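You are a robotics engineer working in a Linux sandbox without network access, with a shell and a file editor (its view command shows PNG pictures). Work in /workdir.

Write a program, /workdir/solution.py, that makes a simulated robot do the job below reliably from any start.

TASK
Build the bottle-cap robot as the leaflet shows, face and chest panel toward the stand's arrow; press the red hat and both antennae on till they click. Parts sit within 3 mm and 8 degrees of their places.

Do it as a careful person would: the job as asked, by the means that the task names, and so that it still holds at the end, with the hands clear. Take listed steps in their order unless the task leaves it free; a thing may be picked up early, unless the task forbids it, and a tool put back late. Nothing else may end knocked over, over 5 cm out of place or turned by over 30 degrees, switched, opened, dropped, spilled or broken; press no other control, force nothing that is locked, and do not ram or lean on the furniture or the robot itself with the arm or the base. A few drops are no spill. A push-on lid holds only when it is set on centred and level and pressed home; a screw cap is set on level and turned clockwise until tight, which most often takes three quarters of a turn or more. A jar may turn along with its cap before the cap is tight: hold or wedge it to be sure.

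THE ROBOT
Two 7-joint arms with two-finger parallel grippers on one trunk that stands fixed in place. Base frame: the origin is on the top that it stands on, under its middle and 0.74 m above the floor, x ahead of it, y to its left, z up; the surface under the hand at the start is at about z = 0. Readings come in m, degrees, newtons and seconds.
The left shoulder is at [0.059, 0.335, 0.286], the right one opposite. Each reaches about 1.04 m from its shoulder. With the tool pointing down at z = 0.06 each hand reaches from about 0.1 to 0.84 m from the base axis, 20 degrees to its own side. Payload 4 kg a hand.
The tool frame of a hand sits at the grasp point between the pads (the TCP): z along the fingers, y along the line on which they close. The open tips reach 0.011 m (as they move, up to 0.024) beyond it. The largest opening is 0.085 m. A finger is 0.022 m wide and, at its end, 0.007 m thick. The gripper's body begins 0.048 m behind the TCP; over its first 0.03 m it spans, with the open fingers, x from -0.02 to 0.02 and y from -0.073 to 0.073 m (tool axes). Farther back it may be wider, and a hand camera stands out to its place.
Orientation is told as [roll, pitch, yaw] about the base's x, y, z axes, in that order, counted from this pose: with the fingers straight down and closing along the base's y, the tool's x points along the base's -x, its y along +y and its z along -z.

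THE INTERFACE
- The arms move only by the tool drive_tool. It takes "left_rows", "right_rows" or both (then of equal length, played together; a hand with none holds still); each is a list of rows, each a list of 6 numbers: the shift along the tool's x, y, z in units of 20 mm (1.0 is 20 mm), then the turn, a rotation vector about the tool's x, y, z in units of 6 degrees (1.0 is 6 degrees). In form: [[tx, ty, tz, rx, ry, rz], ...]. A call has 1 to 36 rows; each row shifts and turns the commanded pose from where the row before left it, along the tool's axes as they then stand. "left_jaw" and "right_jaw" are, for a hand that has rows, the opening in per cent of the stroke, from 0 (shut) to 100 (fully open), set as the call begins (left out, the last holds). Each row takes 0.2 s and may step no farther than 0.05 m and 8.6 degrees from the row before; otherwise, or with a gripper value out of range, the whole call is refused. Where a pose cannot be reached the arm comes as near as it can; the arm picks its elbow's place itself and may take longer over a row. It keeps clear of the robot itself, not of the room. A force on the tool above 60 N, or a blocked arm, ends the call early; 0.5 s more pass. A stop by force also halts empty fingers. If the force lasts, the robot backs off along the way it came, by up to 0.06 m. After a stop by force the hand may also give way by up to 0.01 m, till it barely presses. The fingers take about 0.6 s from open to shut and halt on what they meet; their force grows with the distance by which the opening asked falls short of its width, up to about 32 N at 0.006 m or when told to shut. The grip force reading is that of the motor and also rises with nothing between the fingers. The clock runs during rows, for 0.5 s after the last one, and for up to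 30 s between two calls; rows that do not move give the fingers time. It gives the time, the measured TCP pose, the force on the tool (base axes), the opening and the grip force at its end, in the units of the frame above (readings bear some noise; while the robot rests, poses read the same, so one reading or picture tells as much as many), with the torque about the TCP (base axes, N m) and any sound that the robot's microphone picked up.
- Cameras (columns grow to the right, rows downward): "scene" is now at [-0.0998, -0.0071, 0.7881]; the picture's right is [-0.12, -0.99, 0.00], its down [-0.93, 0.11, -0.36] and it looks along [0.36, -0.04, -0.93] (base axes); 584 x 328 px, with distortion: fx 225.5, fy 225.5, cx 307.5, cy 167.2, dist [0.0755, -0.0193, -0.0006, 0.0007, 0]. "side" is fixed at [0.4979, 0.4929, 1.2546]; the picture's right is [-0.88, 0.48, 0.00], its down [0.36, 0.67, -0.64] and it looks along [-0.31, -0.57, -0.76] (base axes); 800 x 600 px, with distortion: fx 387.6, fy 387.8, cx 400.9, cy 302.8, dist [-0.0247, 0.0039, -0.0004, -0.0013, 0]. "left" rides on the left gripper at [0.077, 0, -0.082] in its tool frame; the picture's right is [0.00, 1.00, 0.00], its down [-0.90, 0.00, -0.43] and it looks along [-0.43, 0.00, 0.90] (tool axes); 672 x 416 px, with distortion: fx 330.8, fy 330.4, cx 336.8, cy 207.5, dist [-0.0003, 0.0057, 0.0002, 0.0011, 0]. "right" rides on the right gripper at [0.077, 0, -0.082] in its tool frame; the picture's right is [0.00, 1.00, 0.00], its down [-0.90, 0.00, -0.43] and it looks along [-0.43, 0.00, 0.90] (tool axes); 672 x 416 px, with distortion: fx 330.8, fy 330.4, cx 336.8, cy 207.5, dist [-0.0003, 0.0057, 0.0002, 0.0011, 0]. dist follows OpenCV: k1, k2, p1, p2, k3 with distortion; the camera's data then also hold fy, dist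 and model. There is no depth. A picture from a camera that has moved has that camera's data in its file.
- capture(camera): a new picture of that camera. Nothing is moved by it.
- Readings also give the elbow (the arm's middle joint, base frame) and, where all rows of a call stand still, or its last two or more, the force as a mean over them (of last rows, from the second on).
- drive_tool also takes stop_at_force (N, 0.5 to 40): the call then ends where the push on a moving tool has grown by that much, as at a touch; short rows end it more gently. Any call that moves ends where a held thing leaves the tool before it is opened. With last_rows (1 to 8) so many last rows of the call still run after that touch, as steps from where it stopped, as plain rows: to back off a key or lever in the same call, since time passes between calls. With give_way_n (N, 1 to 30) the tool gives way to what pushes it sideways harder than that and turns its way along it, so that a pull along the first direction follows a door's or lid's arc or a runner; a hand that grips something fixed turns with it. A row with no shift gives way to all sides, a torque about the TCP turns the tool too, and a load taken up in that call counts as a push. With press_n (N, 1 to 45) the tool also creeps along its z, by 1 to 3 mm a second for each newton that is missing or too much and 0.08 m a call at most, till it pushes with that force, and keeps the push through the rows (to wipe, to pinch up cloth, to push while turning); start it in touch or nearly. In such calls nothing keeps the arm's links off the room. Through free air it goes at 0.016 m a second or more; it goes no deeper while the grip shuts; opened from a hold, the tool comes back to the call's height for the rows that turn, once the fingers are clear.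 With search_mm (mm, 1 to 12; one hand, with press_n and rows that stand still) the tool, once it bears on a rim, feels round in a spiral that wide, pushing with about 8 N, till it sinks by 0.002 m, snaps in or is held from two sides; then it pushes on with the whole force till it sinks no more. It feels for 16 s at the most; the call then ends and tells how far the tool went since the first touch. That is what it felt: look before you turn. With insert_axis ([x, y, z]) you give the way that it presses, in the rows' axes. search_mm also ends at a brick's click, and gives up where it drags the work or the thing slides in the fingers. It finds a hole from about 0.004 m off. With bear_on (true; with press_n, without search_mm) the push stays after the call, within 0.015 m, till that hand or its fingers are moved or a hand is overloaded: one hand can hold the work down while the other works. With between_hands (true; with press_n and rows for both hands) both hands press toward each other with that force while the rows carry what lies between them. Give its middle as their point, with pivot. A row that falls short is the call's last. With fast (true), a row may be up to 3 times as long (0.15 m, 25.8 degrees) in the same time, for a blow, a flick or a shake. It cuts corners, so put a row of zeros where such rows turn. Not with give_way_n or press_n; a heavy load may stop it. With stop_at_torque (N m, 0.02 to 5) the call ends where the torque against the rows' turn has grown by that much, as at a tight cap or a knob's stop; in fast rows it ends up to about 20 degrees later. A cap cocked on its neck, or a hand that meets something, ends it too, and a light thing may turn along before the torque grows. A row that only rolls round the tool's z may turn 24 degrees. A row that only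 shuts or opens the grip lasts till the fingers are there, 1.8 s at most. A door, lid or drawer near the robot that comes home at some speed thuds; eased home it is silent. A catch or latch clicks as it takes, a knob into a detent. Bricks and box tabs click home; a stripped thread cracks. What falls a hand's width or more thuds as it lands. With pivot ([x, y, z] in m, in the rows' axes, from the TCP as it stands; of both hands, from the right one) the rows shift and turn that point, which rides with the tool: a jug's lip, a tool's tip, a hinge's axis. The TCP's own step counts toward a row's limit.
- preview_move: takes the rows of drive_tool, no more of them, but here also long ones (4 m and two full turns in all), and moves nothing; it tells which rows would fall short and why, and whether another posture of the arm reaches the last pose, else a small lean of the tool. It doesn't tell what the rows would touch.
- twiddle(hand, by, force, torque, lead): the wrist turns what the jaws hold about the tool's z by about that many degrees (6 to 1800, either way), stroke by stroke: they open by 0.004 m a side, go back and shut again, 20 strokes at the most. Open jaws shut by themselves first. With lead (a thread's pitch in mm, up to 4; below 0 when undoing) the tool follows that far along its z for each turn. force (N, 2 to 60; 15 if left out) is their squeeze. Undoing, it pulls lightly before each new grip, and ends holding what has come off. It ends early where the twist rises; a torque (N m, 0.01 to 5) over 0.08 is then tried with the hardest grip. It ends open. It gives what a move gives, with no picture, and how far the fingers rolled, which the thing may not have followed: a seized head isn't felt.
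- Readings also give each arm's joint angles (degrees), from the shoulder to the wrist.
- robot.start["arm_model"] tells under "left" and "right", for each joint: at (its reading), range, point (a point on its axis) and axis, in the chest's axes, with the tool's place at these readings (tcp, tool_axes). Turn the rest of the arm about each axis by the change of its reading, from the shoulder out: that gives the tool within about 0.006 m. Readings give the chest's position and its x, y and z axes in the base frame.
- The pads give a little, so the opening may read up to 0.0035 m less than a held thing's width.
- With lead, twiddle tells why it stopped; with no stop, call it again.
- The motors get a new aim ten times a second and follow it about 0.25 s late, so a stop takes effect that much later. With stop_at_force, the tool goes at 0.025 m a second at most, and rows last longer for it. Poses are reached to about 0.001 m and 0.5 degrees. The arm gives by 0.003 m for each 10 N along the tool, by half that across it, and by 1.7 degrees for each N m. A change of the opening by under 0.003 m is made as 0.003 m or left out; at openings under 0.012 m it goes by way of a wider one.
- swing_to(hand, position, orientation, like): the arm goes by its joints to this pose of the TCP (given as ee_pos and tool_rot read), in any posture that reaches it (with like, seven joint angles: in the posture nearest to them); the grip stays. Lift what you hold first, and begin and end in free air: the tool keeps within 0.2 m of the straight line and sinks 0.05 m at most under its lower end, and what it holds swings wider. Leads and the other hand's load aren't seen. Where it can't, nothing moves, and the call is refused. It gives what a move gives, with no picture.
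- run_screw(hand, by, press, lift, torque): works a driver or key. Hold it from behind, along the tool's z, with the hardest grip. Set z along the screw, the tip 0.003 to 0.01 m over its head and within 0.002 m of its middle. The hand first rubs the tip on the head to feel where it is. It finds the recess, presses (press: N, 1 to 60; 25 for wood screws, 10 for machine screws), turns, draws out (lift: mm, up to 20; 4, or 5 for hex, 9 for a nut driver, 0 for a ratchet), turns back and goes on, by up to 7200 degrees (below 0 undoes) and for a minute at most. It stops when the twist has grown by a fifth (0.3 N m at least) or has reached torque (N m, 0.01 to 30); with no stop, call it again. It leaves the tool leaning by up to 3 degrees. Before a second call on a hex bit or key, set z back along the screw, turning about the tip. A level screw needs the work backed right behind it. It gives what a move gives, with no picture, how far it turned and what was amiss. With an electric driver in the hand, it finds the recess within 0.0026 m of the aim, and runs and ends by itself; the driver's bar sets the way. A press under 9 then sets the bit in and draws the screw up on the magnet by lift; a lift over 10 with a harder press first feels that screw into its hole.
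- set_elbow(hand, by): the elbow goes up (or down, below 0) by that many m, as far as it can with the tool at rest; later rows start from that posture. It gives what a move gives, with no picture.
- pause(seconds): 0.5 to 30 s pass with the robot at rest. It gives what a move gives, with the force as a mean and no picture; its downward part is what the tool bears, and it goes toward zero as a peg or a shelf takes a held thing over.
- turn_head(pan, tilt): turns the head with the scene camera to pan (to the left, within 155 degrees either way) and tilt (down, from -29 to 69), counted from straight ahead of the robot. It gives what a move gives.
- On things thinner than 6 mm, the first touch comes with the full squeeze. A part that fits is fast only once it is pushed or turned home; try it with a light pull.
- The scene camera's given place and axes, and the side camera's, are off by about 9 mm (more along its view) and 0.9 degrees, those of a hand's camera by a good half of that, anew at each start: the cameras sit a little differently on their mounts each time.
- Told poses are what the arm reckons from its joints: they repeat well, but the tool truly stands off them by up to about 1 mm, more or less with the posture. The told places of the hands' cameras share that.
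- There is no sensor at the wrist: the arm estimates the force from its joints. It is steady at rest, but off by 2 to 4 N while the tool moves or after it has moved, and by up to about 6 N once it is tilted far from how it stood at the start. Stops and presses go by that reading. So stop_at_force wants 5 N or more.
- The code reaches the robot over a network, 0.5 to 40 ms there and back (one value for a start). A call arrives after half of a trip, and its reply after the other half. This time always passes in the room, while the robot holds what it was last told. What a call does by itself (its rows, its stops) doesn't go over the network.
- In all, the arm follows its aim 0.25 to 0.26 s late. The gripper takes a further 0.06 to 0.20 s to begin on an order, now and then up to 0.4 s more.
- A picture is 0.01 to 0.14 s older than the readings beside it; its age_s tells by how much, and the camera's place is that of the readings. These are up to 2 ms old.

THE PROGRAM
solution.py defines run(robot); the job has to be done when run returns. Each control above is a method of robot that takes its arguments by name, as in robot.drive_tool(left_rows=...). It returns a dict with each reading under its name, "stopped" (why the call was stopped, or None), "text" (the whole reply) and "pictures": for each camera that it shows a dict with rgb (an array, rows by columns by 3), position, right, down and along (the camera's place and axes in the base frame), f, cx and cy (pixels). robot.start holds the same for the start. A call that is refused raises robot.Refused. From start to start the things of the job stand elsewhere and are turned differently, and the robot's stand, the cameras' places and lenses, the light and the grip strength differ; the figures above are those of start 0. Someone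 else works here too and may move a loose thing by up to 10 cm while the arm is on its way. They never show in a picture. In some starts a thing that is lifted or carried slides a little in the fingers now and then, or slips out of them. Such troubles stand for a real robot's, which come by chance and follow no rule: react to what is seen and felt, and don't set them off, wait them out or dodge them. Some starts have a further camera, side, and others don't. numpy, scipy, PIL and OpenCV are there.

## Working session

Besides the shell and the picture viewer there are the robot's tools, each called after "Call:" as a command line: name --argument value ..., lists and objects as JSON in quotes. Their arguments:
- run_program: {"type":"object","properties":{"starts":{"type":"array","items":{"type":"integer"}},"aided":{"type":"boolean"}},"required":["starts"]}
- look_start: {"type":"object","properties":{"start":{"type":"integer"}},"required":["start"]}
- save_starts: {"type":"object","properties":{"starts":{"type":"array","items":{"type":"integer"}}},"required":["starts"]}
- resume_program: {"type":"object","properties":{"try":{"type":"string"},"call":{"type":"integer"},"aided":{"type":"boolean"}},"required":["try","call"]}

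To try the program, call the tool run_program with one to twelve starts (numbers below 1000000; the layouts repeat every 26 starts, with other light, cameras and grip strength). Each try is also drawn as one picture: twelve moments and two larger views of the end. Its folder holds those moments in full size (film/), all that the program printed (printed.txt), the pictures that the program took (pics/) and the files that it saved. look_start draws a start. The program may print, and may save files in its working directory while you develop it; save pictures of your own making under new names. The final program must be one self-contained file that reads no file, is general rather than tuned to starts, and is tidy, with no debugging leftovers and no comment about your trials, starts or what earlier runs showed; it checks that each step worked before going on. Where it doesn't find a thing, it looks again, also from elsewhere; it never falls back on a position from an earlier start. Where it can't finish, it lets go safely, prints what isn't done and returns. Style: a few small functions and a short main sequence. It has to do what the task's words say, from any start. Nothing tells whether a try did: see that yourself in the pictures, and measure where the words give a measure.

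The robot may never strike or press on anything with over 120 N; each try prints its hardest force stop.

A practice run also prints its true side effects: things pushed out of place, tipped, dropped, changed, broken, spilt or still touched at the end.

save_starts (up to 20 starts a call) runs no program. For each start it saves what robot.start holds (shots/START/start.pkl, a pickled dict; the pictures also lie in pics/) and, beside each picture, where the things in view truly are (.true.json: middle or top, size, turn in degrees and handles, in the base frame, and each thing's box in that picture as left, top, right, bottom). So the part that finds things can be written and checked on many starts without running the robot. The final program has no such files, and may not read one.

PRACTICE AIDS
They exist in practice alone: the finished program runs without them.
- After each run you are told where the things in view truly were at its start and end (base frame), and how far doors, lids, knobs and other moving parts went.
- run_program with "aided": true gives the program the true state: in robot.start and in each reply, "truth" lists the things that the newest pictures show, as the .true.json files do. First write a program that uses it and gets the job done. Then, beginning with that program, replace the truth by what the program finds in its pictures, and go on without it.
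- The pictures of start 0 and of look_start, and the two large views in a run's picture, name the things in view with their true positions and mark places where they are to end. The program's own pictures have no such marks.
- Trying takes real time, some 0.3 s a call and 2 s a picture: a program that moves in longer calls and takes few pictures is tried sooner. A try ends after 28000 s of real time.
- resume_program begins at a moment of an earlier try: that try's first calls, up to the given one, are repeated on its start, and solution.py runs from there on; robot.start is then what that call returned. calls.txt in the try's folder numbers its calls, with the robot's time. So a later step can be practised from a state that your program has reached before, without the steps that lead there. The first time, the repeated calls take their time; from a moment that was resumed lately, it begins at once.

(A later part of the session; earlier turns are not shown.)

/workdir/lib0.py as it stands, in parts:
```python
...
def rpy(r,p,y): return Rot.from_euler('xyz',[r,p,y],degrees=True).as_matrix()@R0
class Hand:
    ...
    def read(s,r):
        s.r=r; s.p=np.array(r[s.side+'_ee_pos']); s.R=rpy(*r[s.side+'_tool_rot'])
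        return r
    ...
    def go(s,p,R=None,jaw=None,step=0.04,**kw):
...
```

```bash
cd /workdir; cat > mont.py <<'E'
import sys
from PIL import Image
def mont(out,files,cols=2,scale=1,rot=0,crop=None):
    ims=[Image.open(f).convert('RGB') for f in files]
    if crop: ims=[i.crop(crop) for i in ims]
    ims=[i.rotate(rot,expand=True).resize((int(i.width*scale),int(i.height*scale)),Image.LANCZOS) for i in ims]
    w,h=max(i.width for i in ims),max(i.height for i in ims)
    W=Image.new('RGB',(w*cols,h*((len(ims)+cols-1)//cols)))
    for k,i in enumerate(ims): W.paste(i,(w*(k%cols),h*(k//cols)))
    W.save(out)
if __name__=='__main__':
    mont(sys.argv[1],sys.argv[5:],int(sys.argv[2]),float(sys.argv[3]),int(sys.argv[4]))
E
P=runs/004_start0/pics; python3 mont.py v/a.png 1 2.5 180 $P/004_right.png;  python3 mont.py v/b.png 2 1.4 180 $P/006_right.png $P/009_right.png $P/013_right.png $P/015_right.png $P/020_right.png $P/011_right.png
```

```text
(no output)
```

View /workdir/v/a.png

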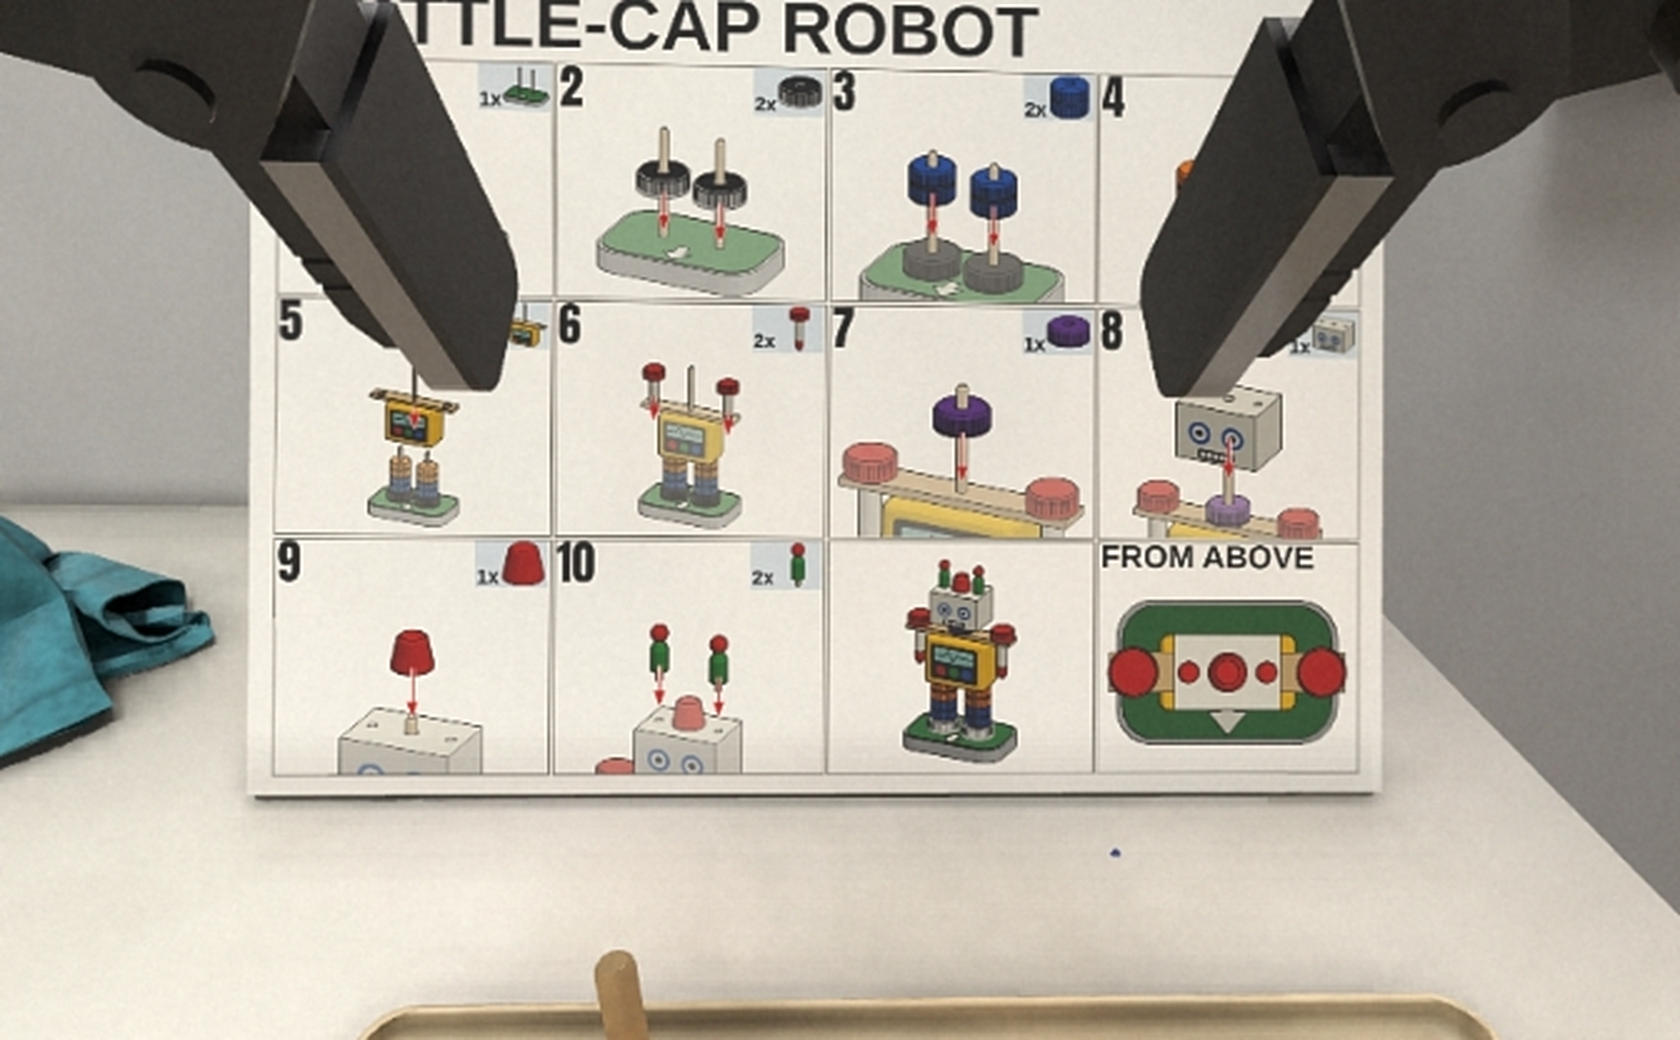

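View /workdir/v/b.png

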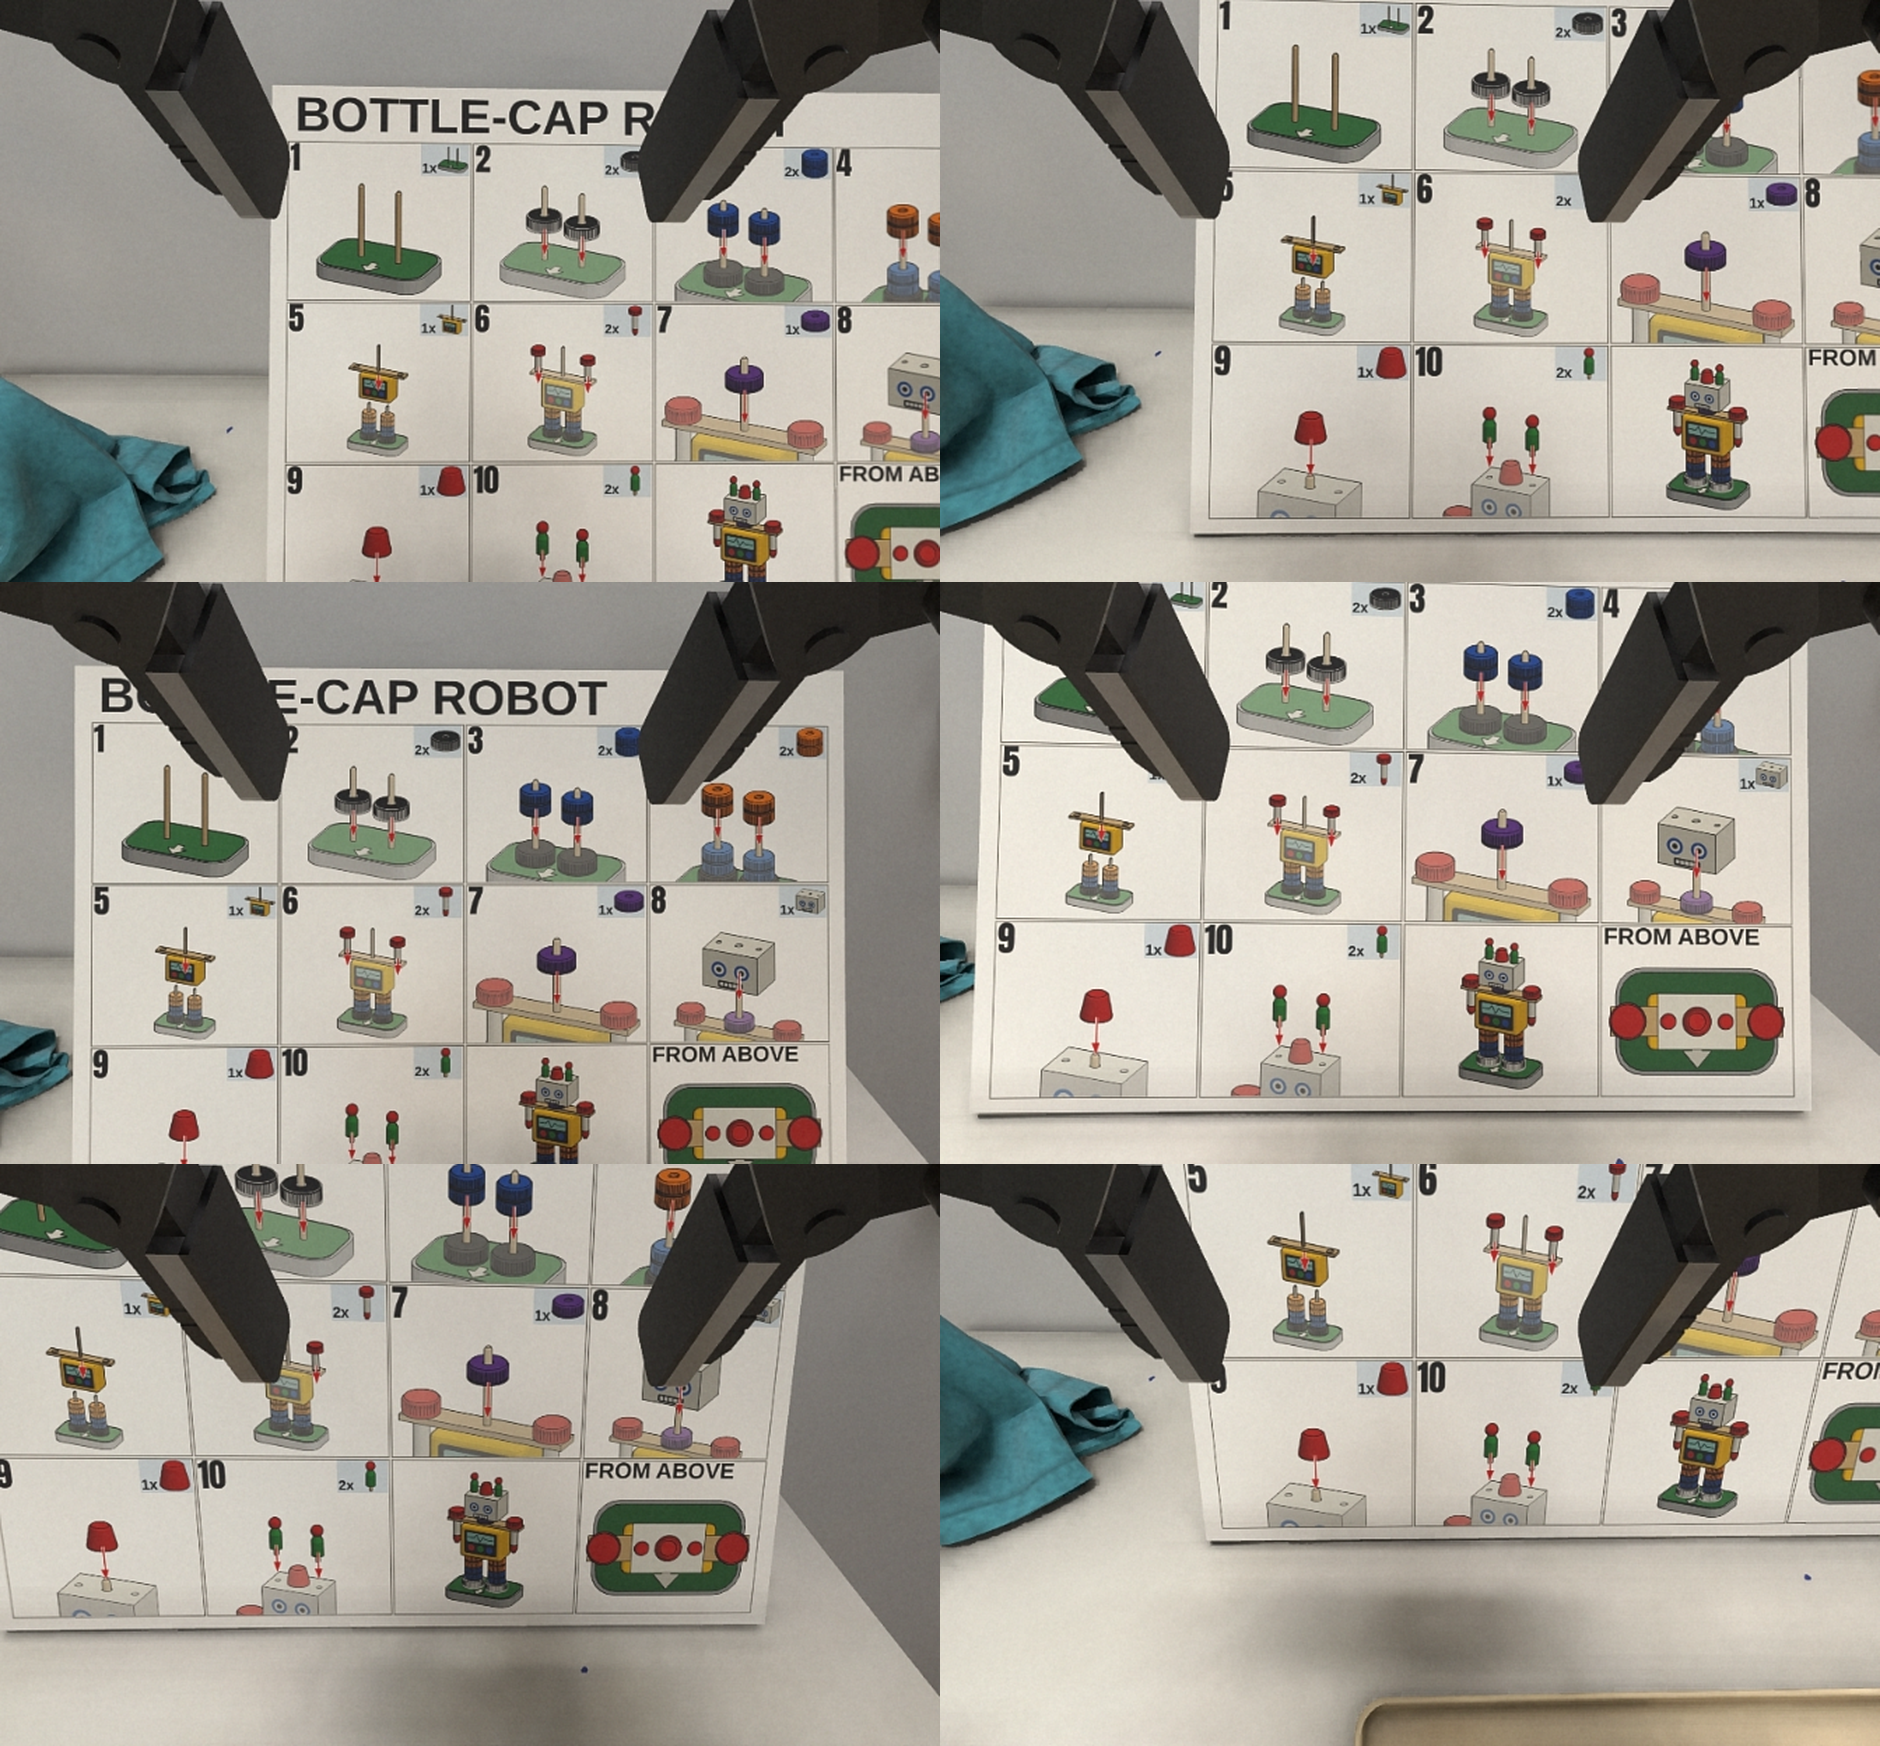

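```bash
cd /workdir; P=runs/004_start0/pics; python3 mont.py v/b.png 2 1.4 180 $P/026_right.png $P/029_right.png $P/041_left.png $P/043_left.png $P/046_left.png
```

```text
(no output)
```

View /workdir/v/b.png

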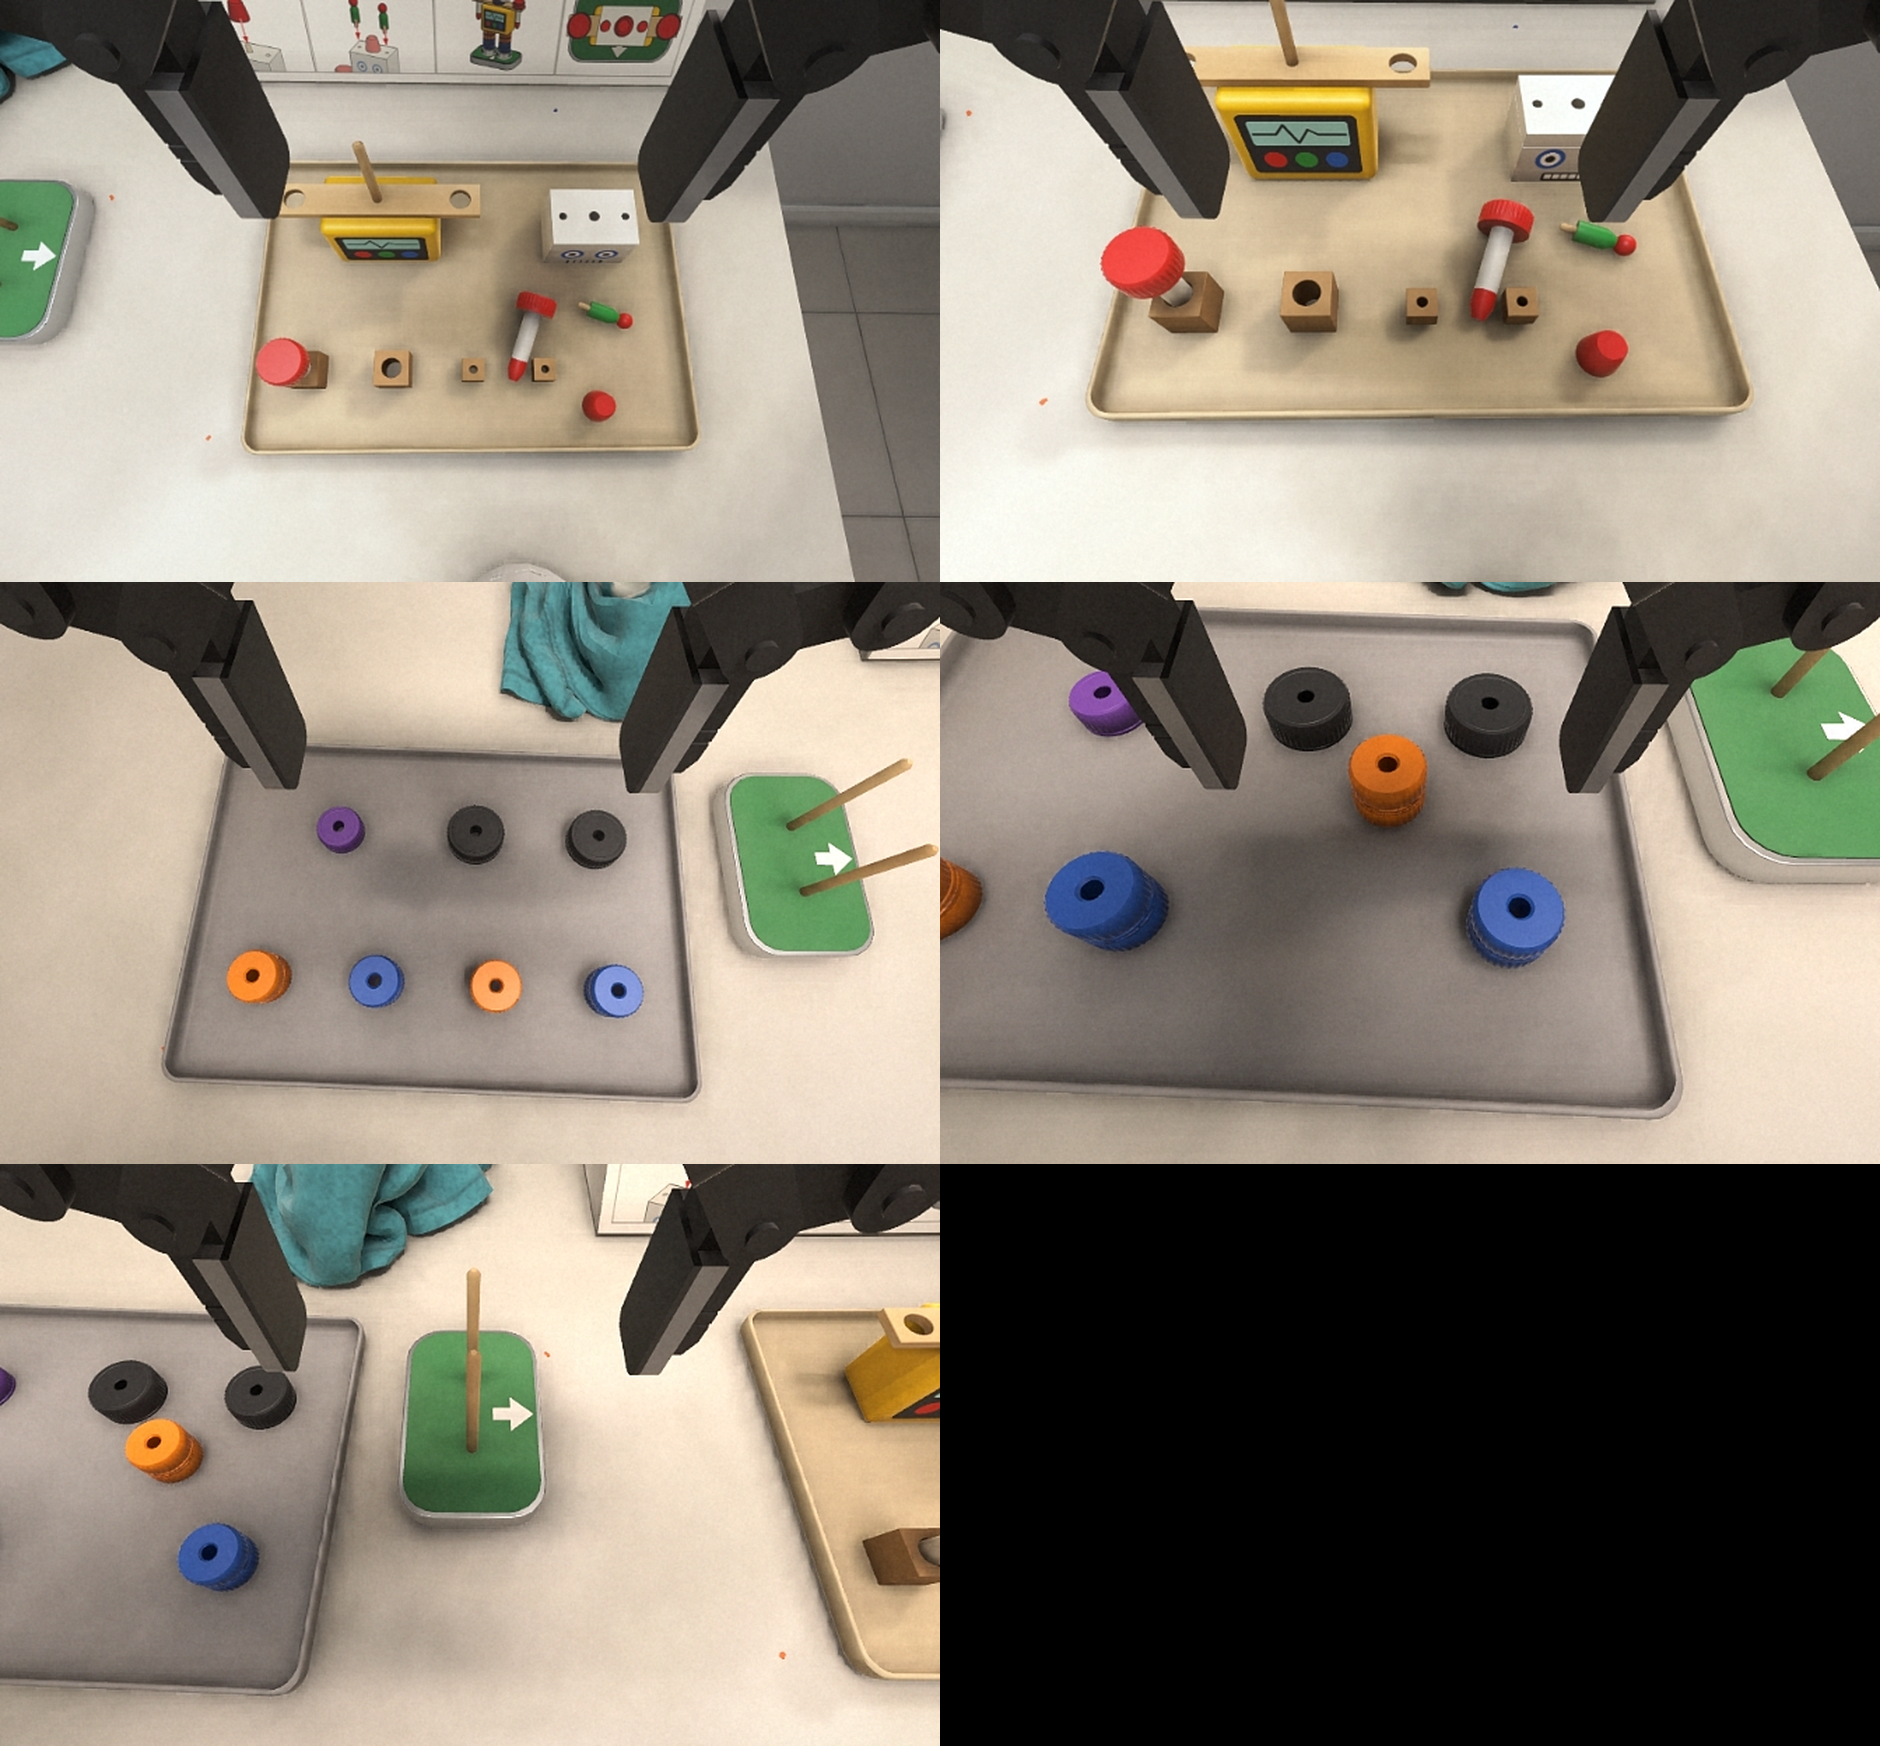

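```bash
cd /workdir; cat lib0.py > solution.py; cat >> solution.py <<'E'
import time
def run(robot):
    L,Rr=Hand(robot,'left'),Hand(robot,'right')
    def show(r,s='right'): print('   ',r['time'],r[s+'_ee_pos'],r[s+'_tool_rot'],r[s+'_joint angles'],r[s+'_force'],r[s+'_opening'],r[s+'_grasp_force'],r['stopped'])
    r=robot.preview_move(right_rows=[[10,-7,10,0,0,0]]); print(r)
    r=robot.preview_move(right_rows=[[2,0,0,0,0,0],[0,0,0,0,0,10]]); print(r)
    r=robot.preview_move(right_rows=[[2,0,0,0,0,0],[0,0,0,0,0,-10]]); print(r)
    show(robot.start)
    for k in range(3):
        show(robot.drive_tool(right_rows=[[1.5,0,0,0,0,0]]*2)); show(robot.drive_tool(right_rows=[[0]*6]*2))
        show(robot.drive_tool(right_rows=[[-1.5,0,0,0,0,0]]*2)); show(robot.pause(seconds=1))
    for k in range(6): show(robot.drive_tool(right_rows=[[0,0.015,0,0,0,0]]))
    for k in range(6): show(robot.drive_tool(right_rows=[[0,-0.015,0,0,0,0]]))
    for k in range(4): show(robot.drive_tool(right_rows=[[0,0,0,0,0.03,0]]))
    for j in (50,20,10,0,100):
        r=robot.drive_tool(right_rows=[[0]*6],right_jaw=j); show(r)
        robot.capture(camera='right')
    print(list(r))
    for yaw,q7 in ((90,50),(180,-40),(-90,-130)):
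        try:
            r=robot.swing_to(hand='right',position=[0.35,-0.2,0.3],orientation=[0,0,yaw],like=[-25,10,0,100,0,70,q7]); show(r); print(r['text'][-200:])
        except robot.Refused as e: print('refused',e)
        robot.capture(camera='right')
    Rr.read(r)
    show(Rr.go([0.25,-0.35,0.2]))
    show(Rr.go([0.3,-0.1,0.2]))
    show(Rr.go([0.3,-0.1,0.2],rpy(0,0,180)))
    show(Rr.go([0.3,-0.55,0.2]))
    show(Rr.go([0.2,-0.55,0.2],rpy(0,30,180)))
    show(Rr.go([0.2,-0.35,0.2],rpy(0,30,180)))
    show(Rr.go([0.3,-0.35,0.3],rpy(0,0,180)))
    r=L.go([0.3,0.0,0.3],rpy(0,0,90)); show(r,'left')
    r=L.go([0.3,-0.3,0.3],rpy(0,0,90)); show(r,'left'); print(r['text'])
    robot.capture(camera='side')
E
```

```text
(no output)
```

Call:
run_program --starts '[0]'

```text
start 0: the program ran to its end; ended at 71 s after 57 calls; force stops 0; side effects: none; picture: runs/005_start0/film.png
truly, at the start (base frame, m): robot stand middle [0.308, 0.037, 0.051], turned 0.0 degrees; wide bottle cap middle [0.322, 0.164, 0.011], turned -92.0 degrees; blue leg piece middle [0.224, 0.162, 0.016], turned -92.0 degrees; orange leg piece middle [0.231, 0.372, 0.016], turned -92.0 degrees; robot arm middle [0.228, -0.184, 0.035], turned -89.0 degrees; wide bottle cap middle [0.325, 0.244, 0.011], turned -92.0 degrees; blue leg piece middle [0.229, 0.302, 0.016], turned -92.0 degrees; orange leg piece middle [0.226, 0.232, 0.016], turned -92.0 degrees; robot arm middle [0.252, -0.336, 0.014], turned 70.0 degrees; robot body middle [0.332, -0.235, 0.067], turned -89.0 degrees; bottle cap middle [0.328, 0.334, 0.01], turned -92.0 degrees; robot head middle [0.334, -0.382, 0.024], turned -89.0 degrees; antenna middle [0.271, -0.396, 0.01], turned -20.0 degrees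; antenna middle [0.066, -0.212, 0.006], turned -179.0 degrees; toothpaste cap middle [0.206, -0.387, 0.013], turned 78.0 degrees; robot leaflet middle [0.571, -0.265, 0.133], turned -89.0 degrees
truly, at the end (base frame, m): robot stand middle [0.308, 0.037, 0.051], turned 0.0 degrees; wide bottle cap middle [0.322, 0.164, 0.011], turned -92.0 degrees; blue leg piece middle [0.224, 0.162, 0.016], turned -92.0 degrees; orange leg piece middle [0.231, 0.372, 0.016], turned -92.0 degrees; robot arm middle [0.228, -0.184, 0.035], turned -89.0 degrees; wide bottle cap middle [0.325, 0.244, 0.011], turned -92.0 degrees; blue leg piece middle [0.229, 0.302, 0.016], turned -92.0 degrees; orange leg piece middle [0.226, 0.232, 0.016], turned -92.0 degrees; robot arm middle [0.252, -0.336, 0.014], turned 70.0 degrees; robot body middle [0.332, -0.235, 0.067], turned -89.0 degrees; bottle cap middle [0.328, 0.334, 0.01], turned -92.0 degrees; robot head middle [0.334, -0.382, 0.024], turned -89.0 degrees; antenna middle [0.271, -0.396, 0.01], turned -20.0 degrees; antenna middle [0.066, -0.212, 0.006], turned -179.0 degrees; toothpaste cap middle [0.206, -0.387, 0.013], turned 78.0 degrees; beige parts tray middle [0.284, -0.298, 0.014], turned -89.0 degrees
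79.6] [-11.2, 33.5, -80.5, 114.4, 37.3, 64.7, -85.8] [0.2, -0.9, -0.3] 0.0851 0.0 None
right go [ 0.3  -0.55  0.2 ] -> [ 0.303  -0.5495  0.1981] [-0.1, -0.1, 179.8] None [0.9, -1.0, 0.0] 0.0851 60.3 []
    60.3 [0.303, -0.5495, 0.1981] [-0.1, -0.1, 179.8] [-92.9, 62.3, -108.1, 115.2, 57.4, 92.9, -27.9] [0.9, -1.0, 0.0] 0.0851 0.1 None
right go [ 0.2  -0.55  0.2 ] -> [ 0.1999 -0.5501  0.2002] [0.1, 30.2, 179.9] None [0.2, -2.0, 0.6] 0.0851 61.6 []
    61.6 [0.1999, -0.5501, 0.2002] [0.1, 30.2, 179.9] [-130.8, 84.3, -135.4, 136.3, 58.9, 85.7, -15.6] [0.2, -2.0, 0.6] 0.0851 0.1 None
right go [ 0.2  -0.35  0.2 ] -> [ 0.1992 -0.4814  0.2006] [0.1, 30.1, -179.7] None [1.6, -2.6, 0.4] 0.0851 63.7 []
    63.7 [0.1992, -0.4814, 0.2006] [0.1, 30.1, -179.7] [-138.5, 72.1, -136.4, 145.0, 51.0, 69.7, -18.8] [1.6, -2.6, 0.4] 0.0851 0.0 None
right go [ 0.3  -0.35  0.3 ] -> [ 0.2994 -0.3516  0.2989] [0.0, -0.1, -179.9] None [1.3, -0.4, -0.1] 0.0851 66.0 []
    66.0 [0.2994, -0.3516, 0.2989] [0.0, -0.1, -179.9] [-101.1, 21.0, -116.3, 114.1, 19.2, 76.5, -21.4] [1.3, -0.4, -0.1] 0.0851 0.2 None
left go [0.3 0.  0.3] -> [ 3.003e-01 -1.000e-04  3.001e-01] [0.2, -0.1, 90.3] None [-0.2, 1.4, 1.5] 0.0851 68.9 []
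    68.9 [0.3003, -0.0001, 0.3001] [0.2, -0.1, 90.3] [31.5, 17.2, -29.9, 89.9, 8.6, 75.4, 27.3] [-0.2, 1.4, 1.5] 0.0851 0.1 None
left go [ 0.3 -0.3  0.3] -> [ 0.3077 -0.2563  0.3217] [-0.8, 5.4, 90.9] None [-4.2, 34.0, -6.6] 0.0851 71.0 []
    71.0 [0.3077, -0.2563, 0.3217] [-0.8, 5.4, 90.9] [58.7, 46.9, -26.3, 36.0, 18.5, 94.2, 15.0] [-4.2, 34.0, -6.6] 0.0851 0.0 None
time: 71.0
left_ee_pos: [0.3077, -0.2563, 0.3217]
left_tool_rot: [-0.8, 5.4, 90.9]
left_force: [-4.2, 34.0, -6.6]
left_moment: [-3.35, -0.37, -0.5]
left_opening: 0.0851
left_grasp_force: 0.0
left_joint angles: [58.7, 46.9, -26.3, 36.0, 18.5, 94.2, 15.0]
left_elbow: [0.2241, 0.0721, 0.5749]
left hand out of reach, approached as far as the arm can: row 7 (row 7: the arm would meet the other arm; short by 0.004 m and 0.0 degrees)
right_ee_pos: [0.302, -0.3625, 0.3021]
right_tool_rot: [-7.5, -0.4, 179.1]
right_force: [3.3, -33.6, 8.2]
right_moment: [4.58, 0.26, -0.06]
right_opening: 0.0851
right_grasp_force: 0.1
right_joint angles: [-100.8, 26.4, -111.9, 112.4, 17.5, 77.2, -17.7]
right_elbow: [0.0121, -0.506, 0.6651]
left joints allow a turn about the tool's z of: [160.0, -30.0]
chest position: [0.0001, 0.0001, 0.2857]
chest axes: [[1.0, 0.0, 0.0], [0.0, 1.0, 0.0], [0.0, 0.0, 1.0]]
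head pan, tilt: [-6.7, 68.8]
```

```bash
cd /workdir; cat $(ls -d runs/* | tail -1)/printed.txt | cut -c1-900
```

```text
{'stopped': None, 'text': 'right hand would fall short: row 1 (row 1: joint 4 at its end (1 is at the shoulder); short by 0.04 m and 0.0 degrees; no clear posture reaches the last pose from here; it does with the tool turned by [-11.0, 11.0, 0.0] degrees about the base axes)', 'right hand would fall short': 'row 1 (row 1: joint 4 at its end (1 is at the shoulder); short by 0.04 m and 0.0 degrees; no clear posture reaches the last pose from here; it does with the tool turned by [-11.0, 11.0, 0.0] degrees about the base axes)', 'pictures': {}}
{'stopped': None, 'text': 'every row is in reach', 'every row is in reach': '', 'pictures': {}}
{'stopped': None, 'text': 'every row is in reach', 'every row is in reach': '', 'pictures': {}}
    0.0 [0.4369, -0.1434, 0.2602] [0.0, 0.0, -0.1] [0.1, 21.8, -36.6, 93.1, 13.7, 69.6, 140.5] [0.0, 0.0, 0.0] 0.0851 0.1 None
    1.0 [0.3766, -0.1437, 0.2601] [0.0, -0.3, 0.0] [-0.9, 14.6, -38.9, 102.4, 10.1, 66.2, 138.8] [1.1, -1.6, 0.8] 0.0851 0.0 None
    1.9 [0.377, -0.1436, 0.2599] [0.0, 0.0, -0.1] [-0.9, 14.8, -38.8, 102.2, 10.0, 66.5, 138.9] [1.3, -1.5, 0.2] 0.0851 0.0 None
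    2.8 [0.4373, -0.1433, 0.2606] [0.1, 0.2, 0.0] [-0.1, 22.1, -36.9, 92.8, 13.8, 69.9, 140.4] [0.8, -0.4, -0.1] 0.0851 0.2 None
    4.3 [0.4369, -0.1434, 0.2608] [0.0, 0.0, -0.1] [-0.1, 21.9, -36.9, 93.0, 13.8, 69.7, 140.3] [1.1, -0.3, 0.3] 0.0851 0.1 None
    5.2 [0.3767, -0.1436, 0.26] [0.0, -0.3, 0.0] [-1.1, 14.7, -39.2, 102.4, 10.2, 66.3, 138.7] [0.8, -0.3, -0.5] 0.0851 0.0 None
    6.1 [0.3771, -0.1437, 0.2601] [0.0, 0.0, -0.1] [-1.2, 14.9, -39.2, 102.1, 10.2, 66.5, 138.8] [1.5, -0.2, -1.1] 0.0851 0.2 None
    7.0 [0.437, -0.1434, 0.2596] [0.1, 0.2, 0.0] [-0.4, 22.2, -37.2, 93.0, 13.9, 69.7, 140.3] [0.7, 0.2, -0.4] 0.0851 0.0 None
    8.5 [0.4366, -0.1435, 0.2598] [0.0, 0.0, -0.1] [-0.4, 22.0, -37.2, 93.2, 14.0, 69.5, 140.2] [0.7, 0.3, -0.1] 0.0851 0.1 None
    9.4 [0.3765, -0.1433, 0.2603] [0.0, -0.2, -0.1] [-1.3, 14.8, -39.6, 102.3, 10.3, 66.3, 138.5] [0.9, 0.5, 0.5] 0.0851 0.1 None
    10.3 [0.377, -0.1433, 0.2603] [0.0, 0.0, 0.0] [-1.3, 14.9, -39.5, 102.1, 10.3, 66.6, 138.6] [1.1, -0.1, 0.5] 0.0851 0.0 None
    11.2 [0.4373, -0.1429, 0.2596] [0.1, 0.2, -0.1] [-0.5, 22.3, -37.5, 92.9, 14.1, 69.8, 140.1] [1.8, -0.1, 0.0] 0.0851 0.2 None
    12.7 [0.4366, -0.1431, 0.26] [0.0, 0.0, -0.1] [-0.5, 22.1, -37.5, 93.1, 14.1, 69.6, 140.0] [1.3, 0.1, 0.4] 0.0851 0.1 None
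    13.4 [0.4366, -0.1431, 0.2599] [0.0, 0.0, -0.1] [-0.5, 22.1, -37.6, 93.1, 14.1, 69.6, 140.0] [1.4, 0.1, 0.4] 0.0851 0.1 None
    14.1 [0.4366, -0.1431, 0.2599] [0.0, 0.0, -0.1] [-0.5, 22.1, -37.5, 93.1, 14.1, 69.6, 140.0] [1.3, 0.0, 0.4] 0.0851 0.1 None
    14.8 [0.4368, -0.1422, 0.26] [0.0, 0.0, 0.0] [-0.3, 22.1, -37.5, 93.0, 14.2, 69.6, 139.8] [1.1, -1.0, 0.1] 0.0851 0.1 None
    15.5 [0.4368, -0.1423, 0.2599] [0.0, 0.0, -0.1] [-0.4, 22.1, -37.5, 93.0, 14.2, 69.6, 139.9] [1.1, -1.0, 0.1] 0.0851 0.0 None
    16.2 [0.4368, -0.1423, 0.26] [0.0, 0.0, -0.1] [-0.4, 22.1, -37.5, 93.0, 14.2, 69.6, 139.9] [1.1, -1.0, 0.1] 0.0851 0.0 None
    16.9 [0.4367, -0.1411, 0.2598] [0.0, 0.0, 0.0] [-0.2, 22.2, -37.5, 92.9, 14.2, 69.7, 139.7] [0.4, -1.1, 0.8] 0.0851 0.0 None
    17.6 [0.4367, -0.1412, 0.2597] [0.0, 0.0, -0.1] [-0.2, 22.2, -37.5, 92.9, 14.2, 69.7, 139.7] [0.4, -1.1, 0.8] 0.0851 0.1 None
    18.3 [0.4368, -0.1423, 0.2605] [0.0, 0.0, -0.1] [-0.4, 22.1, -37.6, 92.9, 14.1, 69.8, 139.9] [1.2, -0.3, -1.0] 0.0851 0.0 None
    19.0 [0.4367, -0.1423, 0.2605] [0.0, 0.0, -0.1] [-0.4, 22.1, -37.6, 92.9, 14.1, 69.8, 139.9] [1.1, -0.3, -1.0] 0.0851 0.0 None
    19.7 [0.4367, -0.1423, 0.2605] [0.0, 0.0, -0.1] [-0.4, 22.1, -37.6, 92.9, 14.1, 69.8, 139.9] [1.2, -0.3, -1.0] 0.0851 0.0 None
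    20.4 [0.4366, -0.1435, 0.2606] [0.0, 0.0, -0.1] [-0.6, 22.0, -37.6, 93.0, 14.1, 69.7, 140.0] [1.4, 0.3, -0.3] 0.0851 0.2 None
    21.1 [0.4366, -0.1434, 0.2607] [0.0, 0.0, -0.1] [-0.5, 22.0, -37.6, 93.0, 14.1, 69.7, 140.0] [1.4, 0.3, -0.3] 0.0851 0.1 None
    21.8 [0.4366, -0.1434, 0.2606] [0.0, 0.0, -0.1] [-0.5, 22.0, -37.6, 93.0, 14.1, 69.7, 140.0] [1.4, 0.3, -0.3] 0.0851 0.1 None
    22.5 [0.4368, -0.1435, 0.2607] [0.1, 0.5, 0.0] [-0.6, 22.3, -37.6, 92.6, 13.9, 70.2, 140.3] [1.3, -0.2, -1.6] 0.0851 0.0 None
    23.2 [0.4367, -0.1434, 0.2606] [0.1, 0.5, -0.1] [-0.6, 22.4, -37.6, 92.6, 13.9, 70.2, 140.2] [1.3, -0.1, -1.7] 0.0851 0.0 None
    23.9 [0.4367, -0.1434, 0.2606] [0.1, 0.5, -0.1] [-0.6, 22.4, -37.6, 92.6, 13.9, 70.2, 140.2] [1.3, -0.2, -1.6] 0.0851 0.0 None
    25.0 [0.4367, -0.1434, 0.2606] [0.1, 0.5, -0.1] [-0.6, 22.4, -37.6, 92.6, 13.9, 70.2, 140.2] [1.2, -0.2, -1.6] 0.0432 0.0 None
    26.1 [0.4367, -0.1434, 0.2606] [0.1, 0.5, -0.1] [-0.6, 22.4, -37.6, 92.6, 13.9, 70.2, 140.2] [1.3, -0.2, -1.6] 0.0173 0.0 None
    27.0 [0.4367, -0.1434, 0.2606] [0.1, 0.5, -0.1] [-0.6, 22.4, -37.6, 92.6, 13.9, 70.2, 140.2] [1.3, -0.2, -1.6] 0.0085 0.2 None
    27.9 [0.4367, -0.1434, 0.2606] [0.1, 0.5, -0.1] [-0.6, 22.4, -37.6, 92.6, 13.9, 70.2, 140.2] [1.2, -0.2, -1.6] 0.0 25.7 None
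    29.4 [0.4367, -0.1434, 0.2606] [0.1, 0.5, -0.1] [-0.6, 22.4, -37.6, 92.6, 13.9, 70.2, 140.2] [1.2, -0.2, -1.6] 0.0851 0.2 None
['stopped', 'text', 'time', 'left_ee_pos', 'left_tool_rot', 'left_force', 'left_mean force', 'left_moment', 'left_opening', 'left_grasp_force', 'left_joint angles', 'left_elbow', 'right_ee_pos', 'right_tool_rot', 'right_force', 'right_mean force', 'right_moment', 'right_opening', 'right_grasp_force', 'right_joint angles', 'right_elbow', "right joints allow a turn about the tool's z of", 'chest position', 'chest axes', 'head pan, tilt', 'pictures']
    39.8 [0.3505, -0.1995, 0.3003] [0.1, 0.2, 89.9] [-99.3, -49.1, -62.6, 103.8, -42.8, 100.3, -52.0] [0.6, -0.7, -0.1] 0.0851 0.0 None
 103.8, -42.8, 100.3, -52.0]
right_elbow: [0.103, -0.0111, 0.5572]
chest position: [0.0001, 0.0001, 0.2857]
chest axes: [[1.0, 0.0, 0.0], [0.0, 1.0, 0.0], [0.0, 0.0, 1.0]]
head pan, tilt: [-6.7, 68.8]
    44.9 [0.3506, -0.1995, 0.3001] [0.0, 0.0, 179.9] [0.5, 3.6, -24.8, 104.7, 1.5, 72.1, -25.9] [1.0, -0.2, 0.3] 0.0851 0.0 None
.8, 104.7, 1.5, 72.1, -25.9]
right_elbow: [0.0831, -0.336, 0.7061]
chest position: [0.0001, 0.0001, 0.2857]
chest axes: [[1.0, 0.0, 0.0], [0.0, 1.0, 0.0], [0.0, 0.0, 1.0]]
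head pan, tilt: [-6.7, 68.8]
    50.0 [0.3504, -0.2002, 0.2997] [0.1, 0.1, -89.9] [-23.7, 61.0, -123.6, 104.2, 51.2, 110.5, -6.6] [1.3, -1.3, -0.8] 0.0851 0.0 None
.6, 104.2, 51.2, 110.5, -6.6]
right_elbow: [0.389, -0.491, 0.4941]
chest position: [0.0001, 0.0001, 0.2857]
chest axes: [[1.0, 0.0, 0.0], [0.0, 1.0, 0.0], [0.0, 0.0, 1.0]]
head pan, tilt: [-6.7, 68.8]
right go [ 0.25 -0.35  0.2 ] -> [ 0.2486 -0.35    0.2003] [0.3, 0.2, -89.9] None [2.5, -1.3, 0.3] 0.0851 51.7 []
    51.7 [0.2486, -0.35, 0.2003] [0.3, 0.2, -89.9] [-56.6, 66.9, -132.1, 134.9, 44.0, 99.0, -1.1] [2.5, -1.3, 0.3] 0.0851 0.0 None
right go [ 0.3 -0.1  0.2] -> [ 0.3009 -0.0999  0.1997] [0.0, -0.1, -89.9] None [0.9, -0.9, 0.2] 0.0851 53.8 []
    53.8 [0.3009, -0.0999, 0.1997] [0.0, -0.1, -89.9] [-9.7, 54.2, -100.6, 114.2, 53.3, 84.1, -15.8] [0.9, -0.9, 0.2] 0.0851 0.0 None
right go [ 0.3 -0.1  0.2] -> [ 0.2998 -0.0998  0.1995] [0.1, 0.2, 179.6] None [0.2, -0.9, -0.3] 0.0851 56.6 []
    56.6 [0.2998, -0.0998, 0.1995] [0.1, 0.2, 179.6] [-11.2, 33.5, -80.5, 114.4, 37.3, 64.7, -85.8] [0.2, -0.9, -0.3] 0.0851 0.0 None
right go [ 0.3  -0.55  0.2 ] -> [ 0.303  -0.5495  0.1981] [-0.1, -0.1, 179.8] None [0.9, -1.0, 0.0] 0.0851 60.3 []
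    60.3 [0.303, -0.5495, 0.1981] [-0.1, -0.1, 179.8] [-92.9, 62.3, -108.1, 115.2, 57.4, 92.9, -27.9] [0.9, -1.0, 0.0] 0.0851 0.1 None
right go [ 0.2  -0.55  0.2 ] -> [ 0.1999 -0.5501  0.2002] [0.1, 30.2, 179.9] None [0.2, -2.0, 0.6] 0.0851 61.6 []
    61.6 [0.1999, -0.5501, 0.2002] [0.1, 30.2, 179.9] [-130.8, 84.3, -135.4, 136.3, 58.9, 85.7, -15.6] [0.2, -2.0, 0.6] 0.0851 0.1 None
right go [ 0.2  -0.35  0.2 ] -> [ 0.1992 -0.4814  0.2006] [0.1, 30.1, -179.7] None [1.6, -2.6, 0.4] 0.0851 63.7 []
    63.7 [0.1992, -0.4814, 0.2006] [0.1, 30.1, -179.7] [-138.5, 72.1, -136.4, 145.0, 51.0, 69.7, -18.8] [1.6, -2.6, 0.4] 0.0851 0.0 None
right go [ 0.3  -0.35  0.3 ] -> [ 0.2994 -0.3516  0.2989] [0.0, -0.1, -179.9] None [1.3, -0.4, -0.1] 0.0851 66.0 []
    66.0 [0.2994, -0.3516, 0.2989] [0.0, -0.1, -179.9] [-101.1, 21.0, -116.3, 114.1, 19.2, 76.5, -21.4] [1.3, -0.4, -0.1] 0.0851 0.2 None
left go [0.3 0.  0.3] -> [ 3.003e-01 -1.000e-04  3.001e-01] [0.2, -0.1, 90.3] None [-0.2, 1.4, 1.5] 0.0851 68.9 []
    68.9 [0.3003, -0.0001, 0.3001] [0.2, -0.1, 90.3] [31.5, 17.2, -29.9, 89.9, 8.6, 75.4, 27.3] [-0.2, 1.4, 1.5] 0.0851 0.1 None
left go [ 0.3 -0.3  0.3] -> [ 0.3077 -0.2563  0.3217] [-0.8, 5.4, 90.9] None [-4.2, 34.0, -6.6] 0.0851 71.0 []
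    71.0 [0.3077, -0.2563, 0.3217] [-0.8, 5.4, 90.9] [58.7, 46.9, -26.3, 36.0, 18.5, 94.2, 15.0] [-4.2, 34.0, -6.6] 0.0851 0.0 None
time: 71.0
left_ee_pos: [0.3077, -0.2563, 0.3217]
left_tool_rot: [-0.8, 5.4, 90.9]
left_force: [-4.2, 34.0, -6.6]
left_moment: [-3.35, -0.37, -0.5]
left_opening: 0.0851
left_grasp_force: 0.0
left_joint angles: [58.7, 46.9, -26.3, 36.0, 18.5, 94.2, 15.0]
left_elbow: [0.2241, 0.0721, 0.5749]
left hand out of reach, approached as far as the arm can: row 7 (row 7: the arm would meet the other arm; short by 0.004 m and 0.0 degrees)
right_ee_pos: [0.302, -0.3625, 0.3021]
right_tool_rot: [-7.5, -0.4, 179.1]
right_force: [3.3, -33.6, 8.2]
right_moment: [4.58, 0.26, -0.06]
right_opening: 0.0851
right_grasp_force: 0.1
right_joint angles: [-100.8, 26.4, -111.9, 112.4, 17.5, 77.2, -17.7]
right_elbow: [0.0121, -0.506, 0.6651]
left joints allow a turn about the tool's z of: [160.0, -30.0]
chest position: [0.0001, 0.0001, 0.2857]
chest axes: [[1.0, 0.0, 0.0], [0.0, 1.0, 0.0], [0.0, 0.0, 1.0]]
head pan, tilt: [-6.7, 68.8]
```

```bash
cd /workdir; cat > topview.py <<'E'
import pickle,numpy as np,cv2
def proj(p,X):
    R=np.array([p['right'],p['down'],p['along']]);K=np.array([[p['f'],0,p['cx']],[0,p['fy'],p['cy']],[0,0,1]])
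    c=(X-p['position'])@R.T
    return cv2.projectPoints(c.reshape(-1,1,3),np.zeros(3),np.zeros(3),K,np.array(p['dist'],float))[0].reshape(-1,2)
ims=[]
for i in (0,1,3,8,13,14,17,20,24):
    s=pickle.load(open(f'shots/{i}/start.pkl','rb'));p=s['pictures']['scene']
    xs=np.arange(0.8,-0.2,-0.003);ys=np.arange(0.8,-0.9,-0.003)
    X=np.stack([*np.meshgrid(xs,ys,indexing='ij'),np.zeros((len(xs),len(ys)))],-1)
    uv=proj(p,X.reshape(-1,3)).reshape(len(xs),len(ys),2).astype(np.float32)
    im=cv2.remap(p['rgb'],uv[...,0],uv[...,1],cv2.INTER_CUBIC)
    for v in np.arange(-0.8,0.81,0.2):
        c=int((0.8-v)/0.003); cv2.line(im,(c,0),(c,8),(255,0,0)); cv2.putText(im,f'{v:.1f}',(c,20),0,0.4,(255,0,0))
        cv2.line(im,(0,c),(8,c),(255,0,0)); cv2.putText(im,f'{v:.1f}',(10,c),0,0.4,(255,0,0))
    cv2.putText(im,str(i),(500,300),0,1,(255,255,0))
    ims.append(im)
cv2.imwrite('v/a.png',np.vstack([np.hstack(ims[k:k+3]) for k in (0,3,6)])[...,::-1])
E
python3 topview.py
```

```text
(no output)
```

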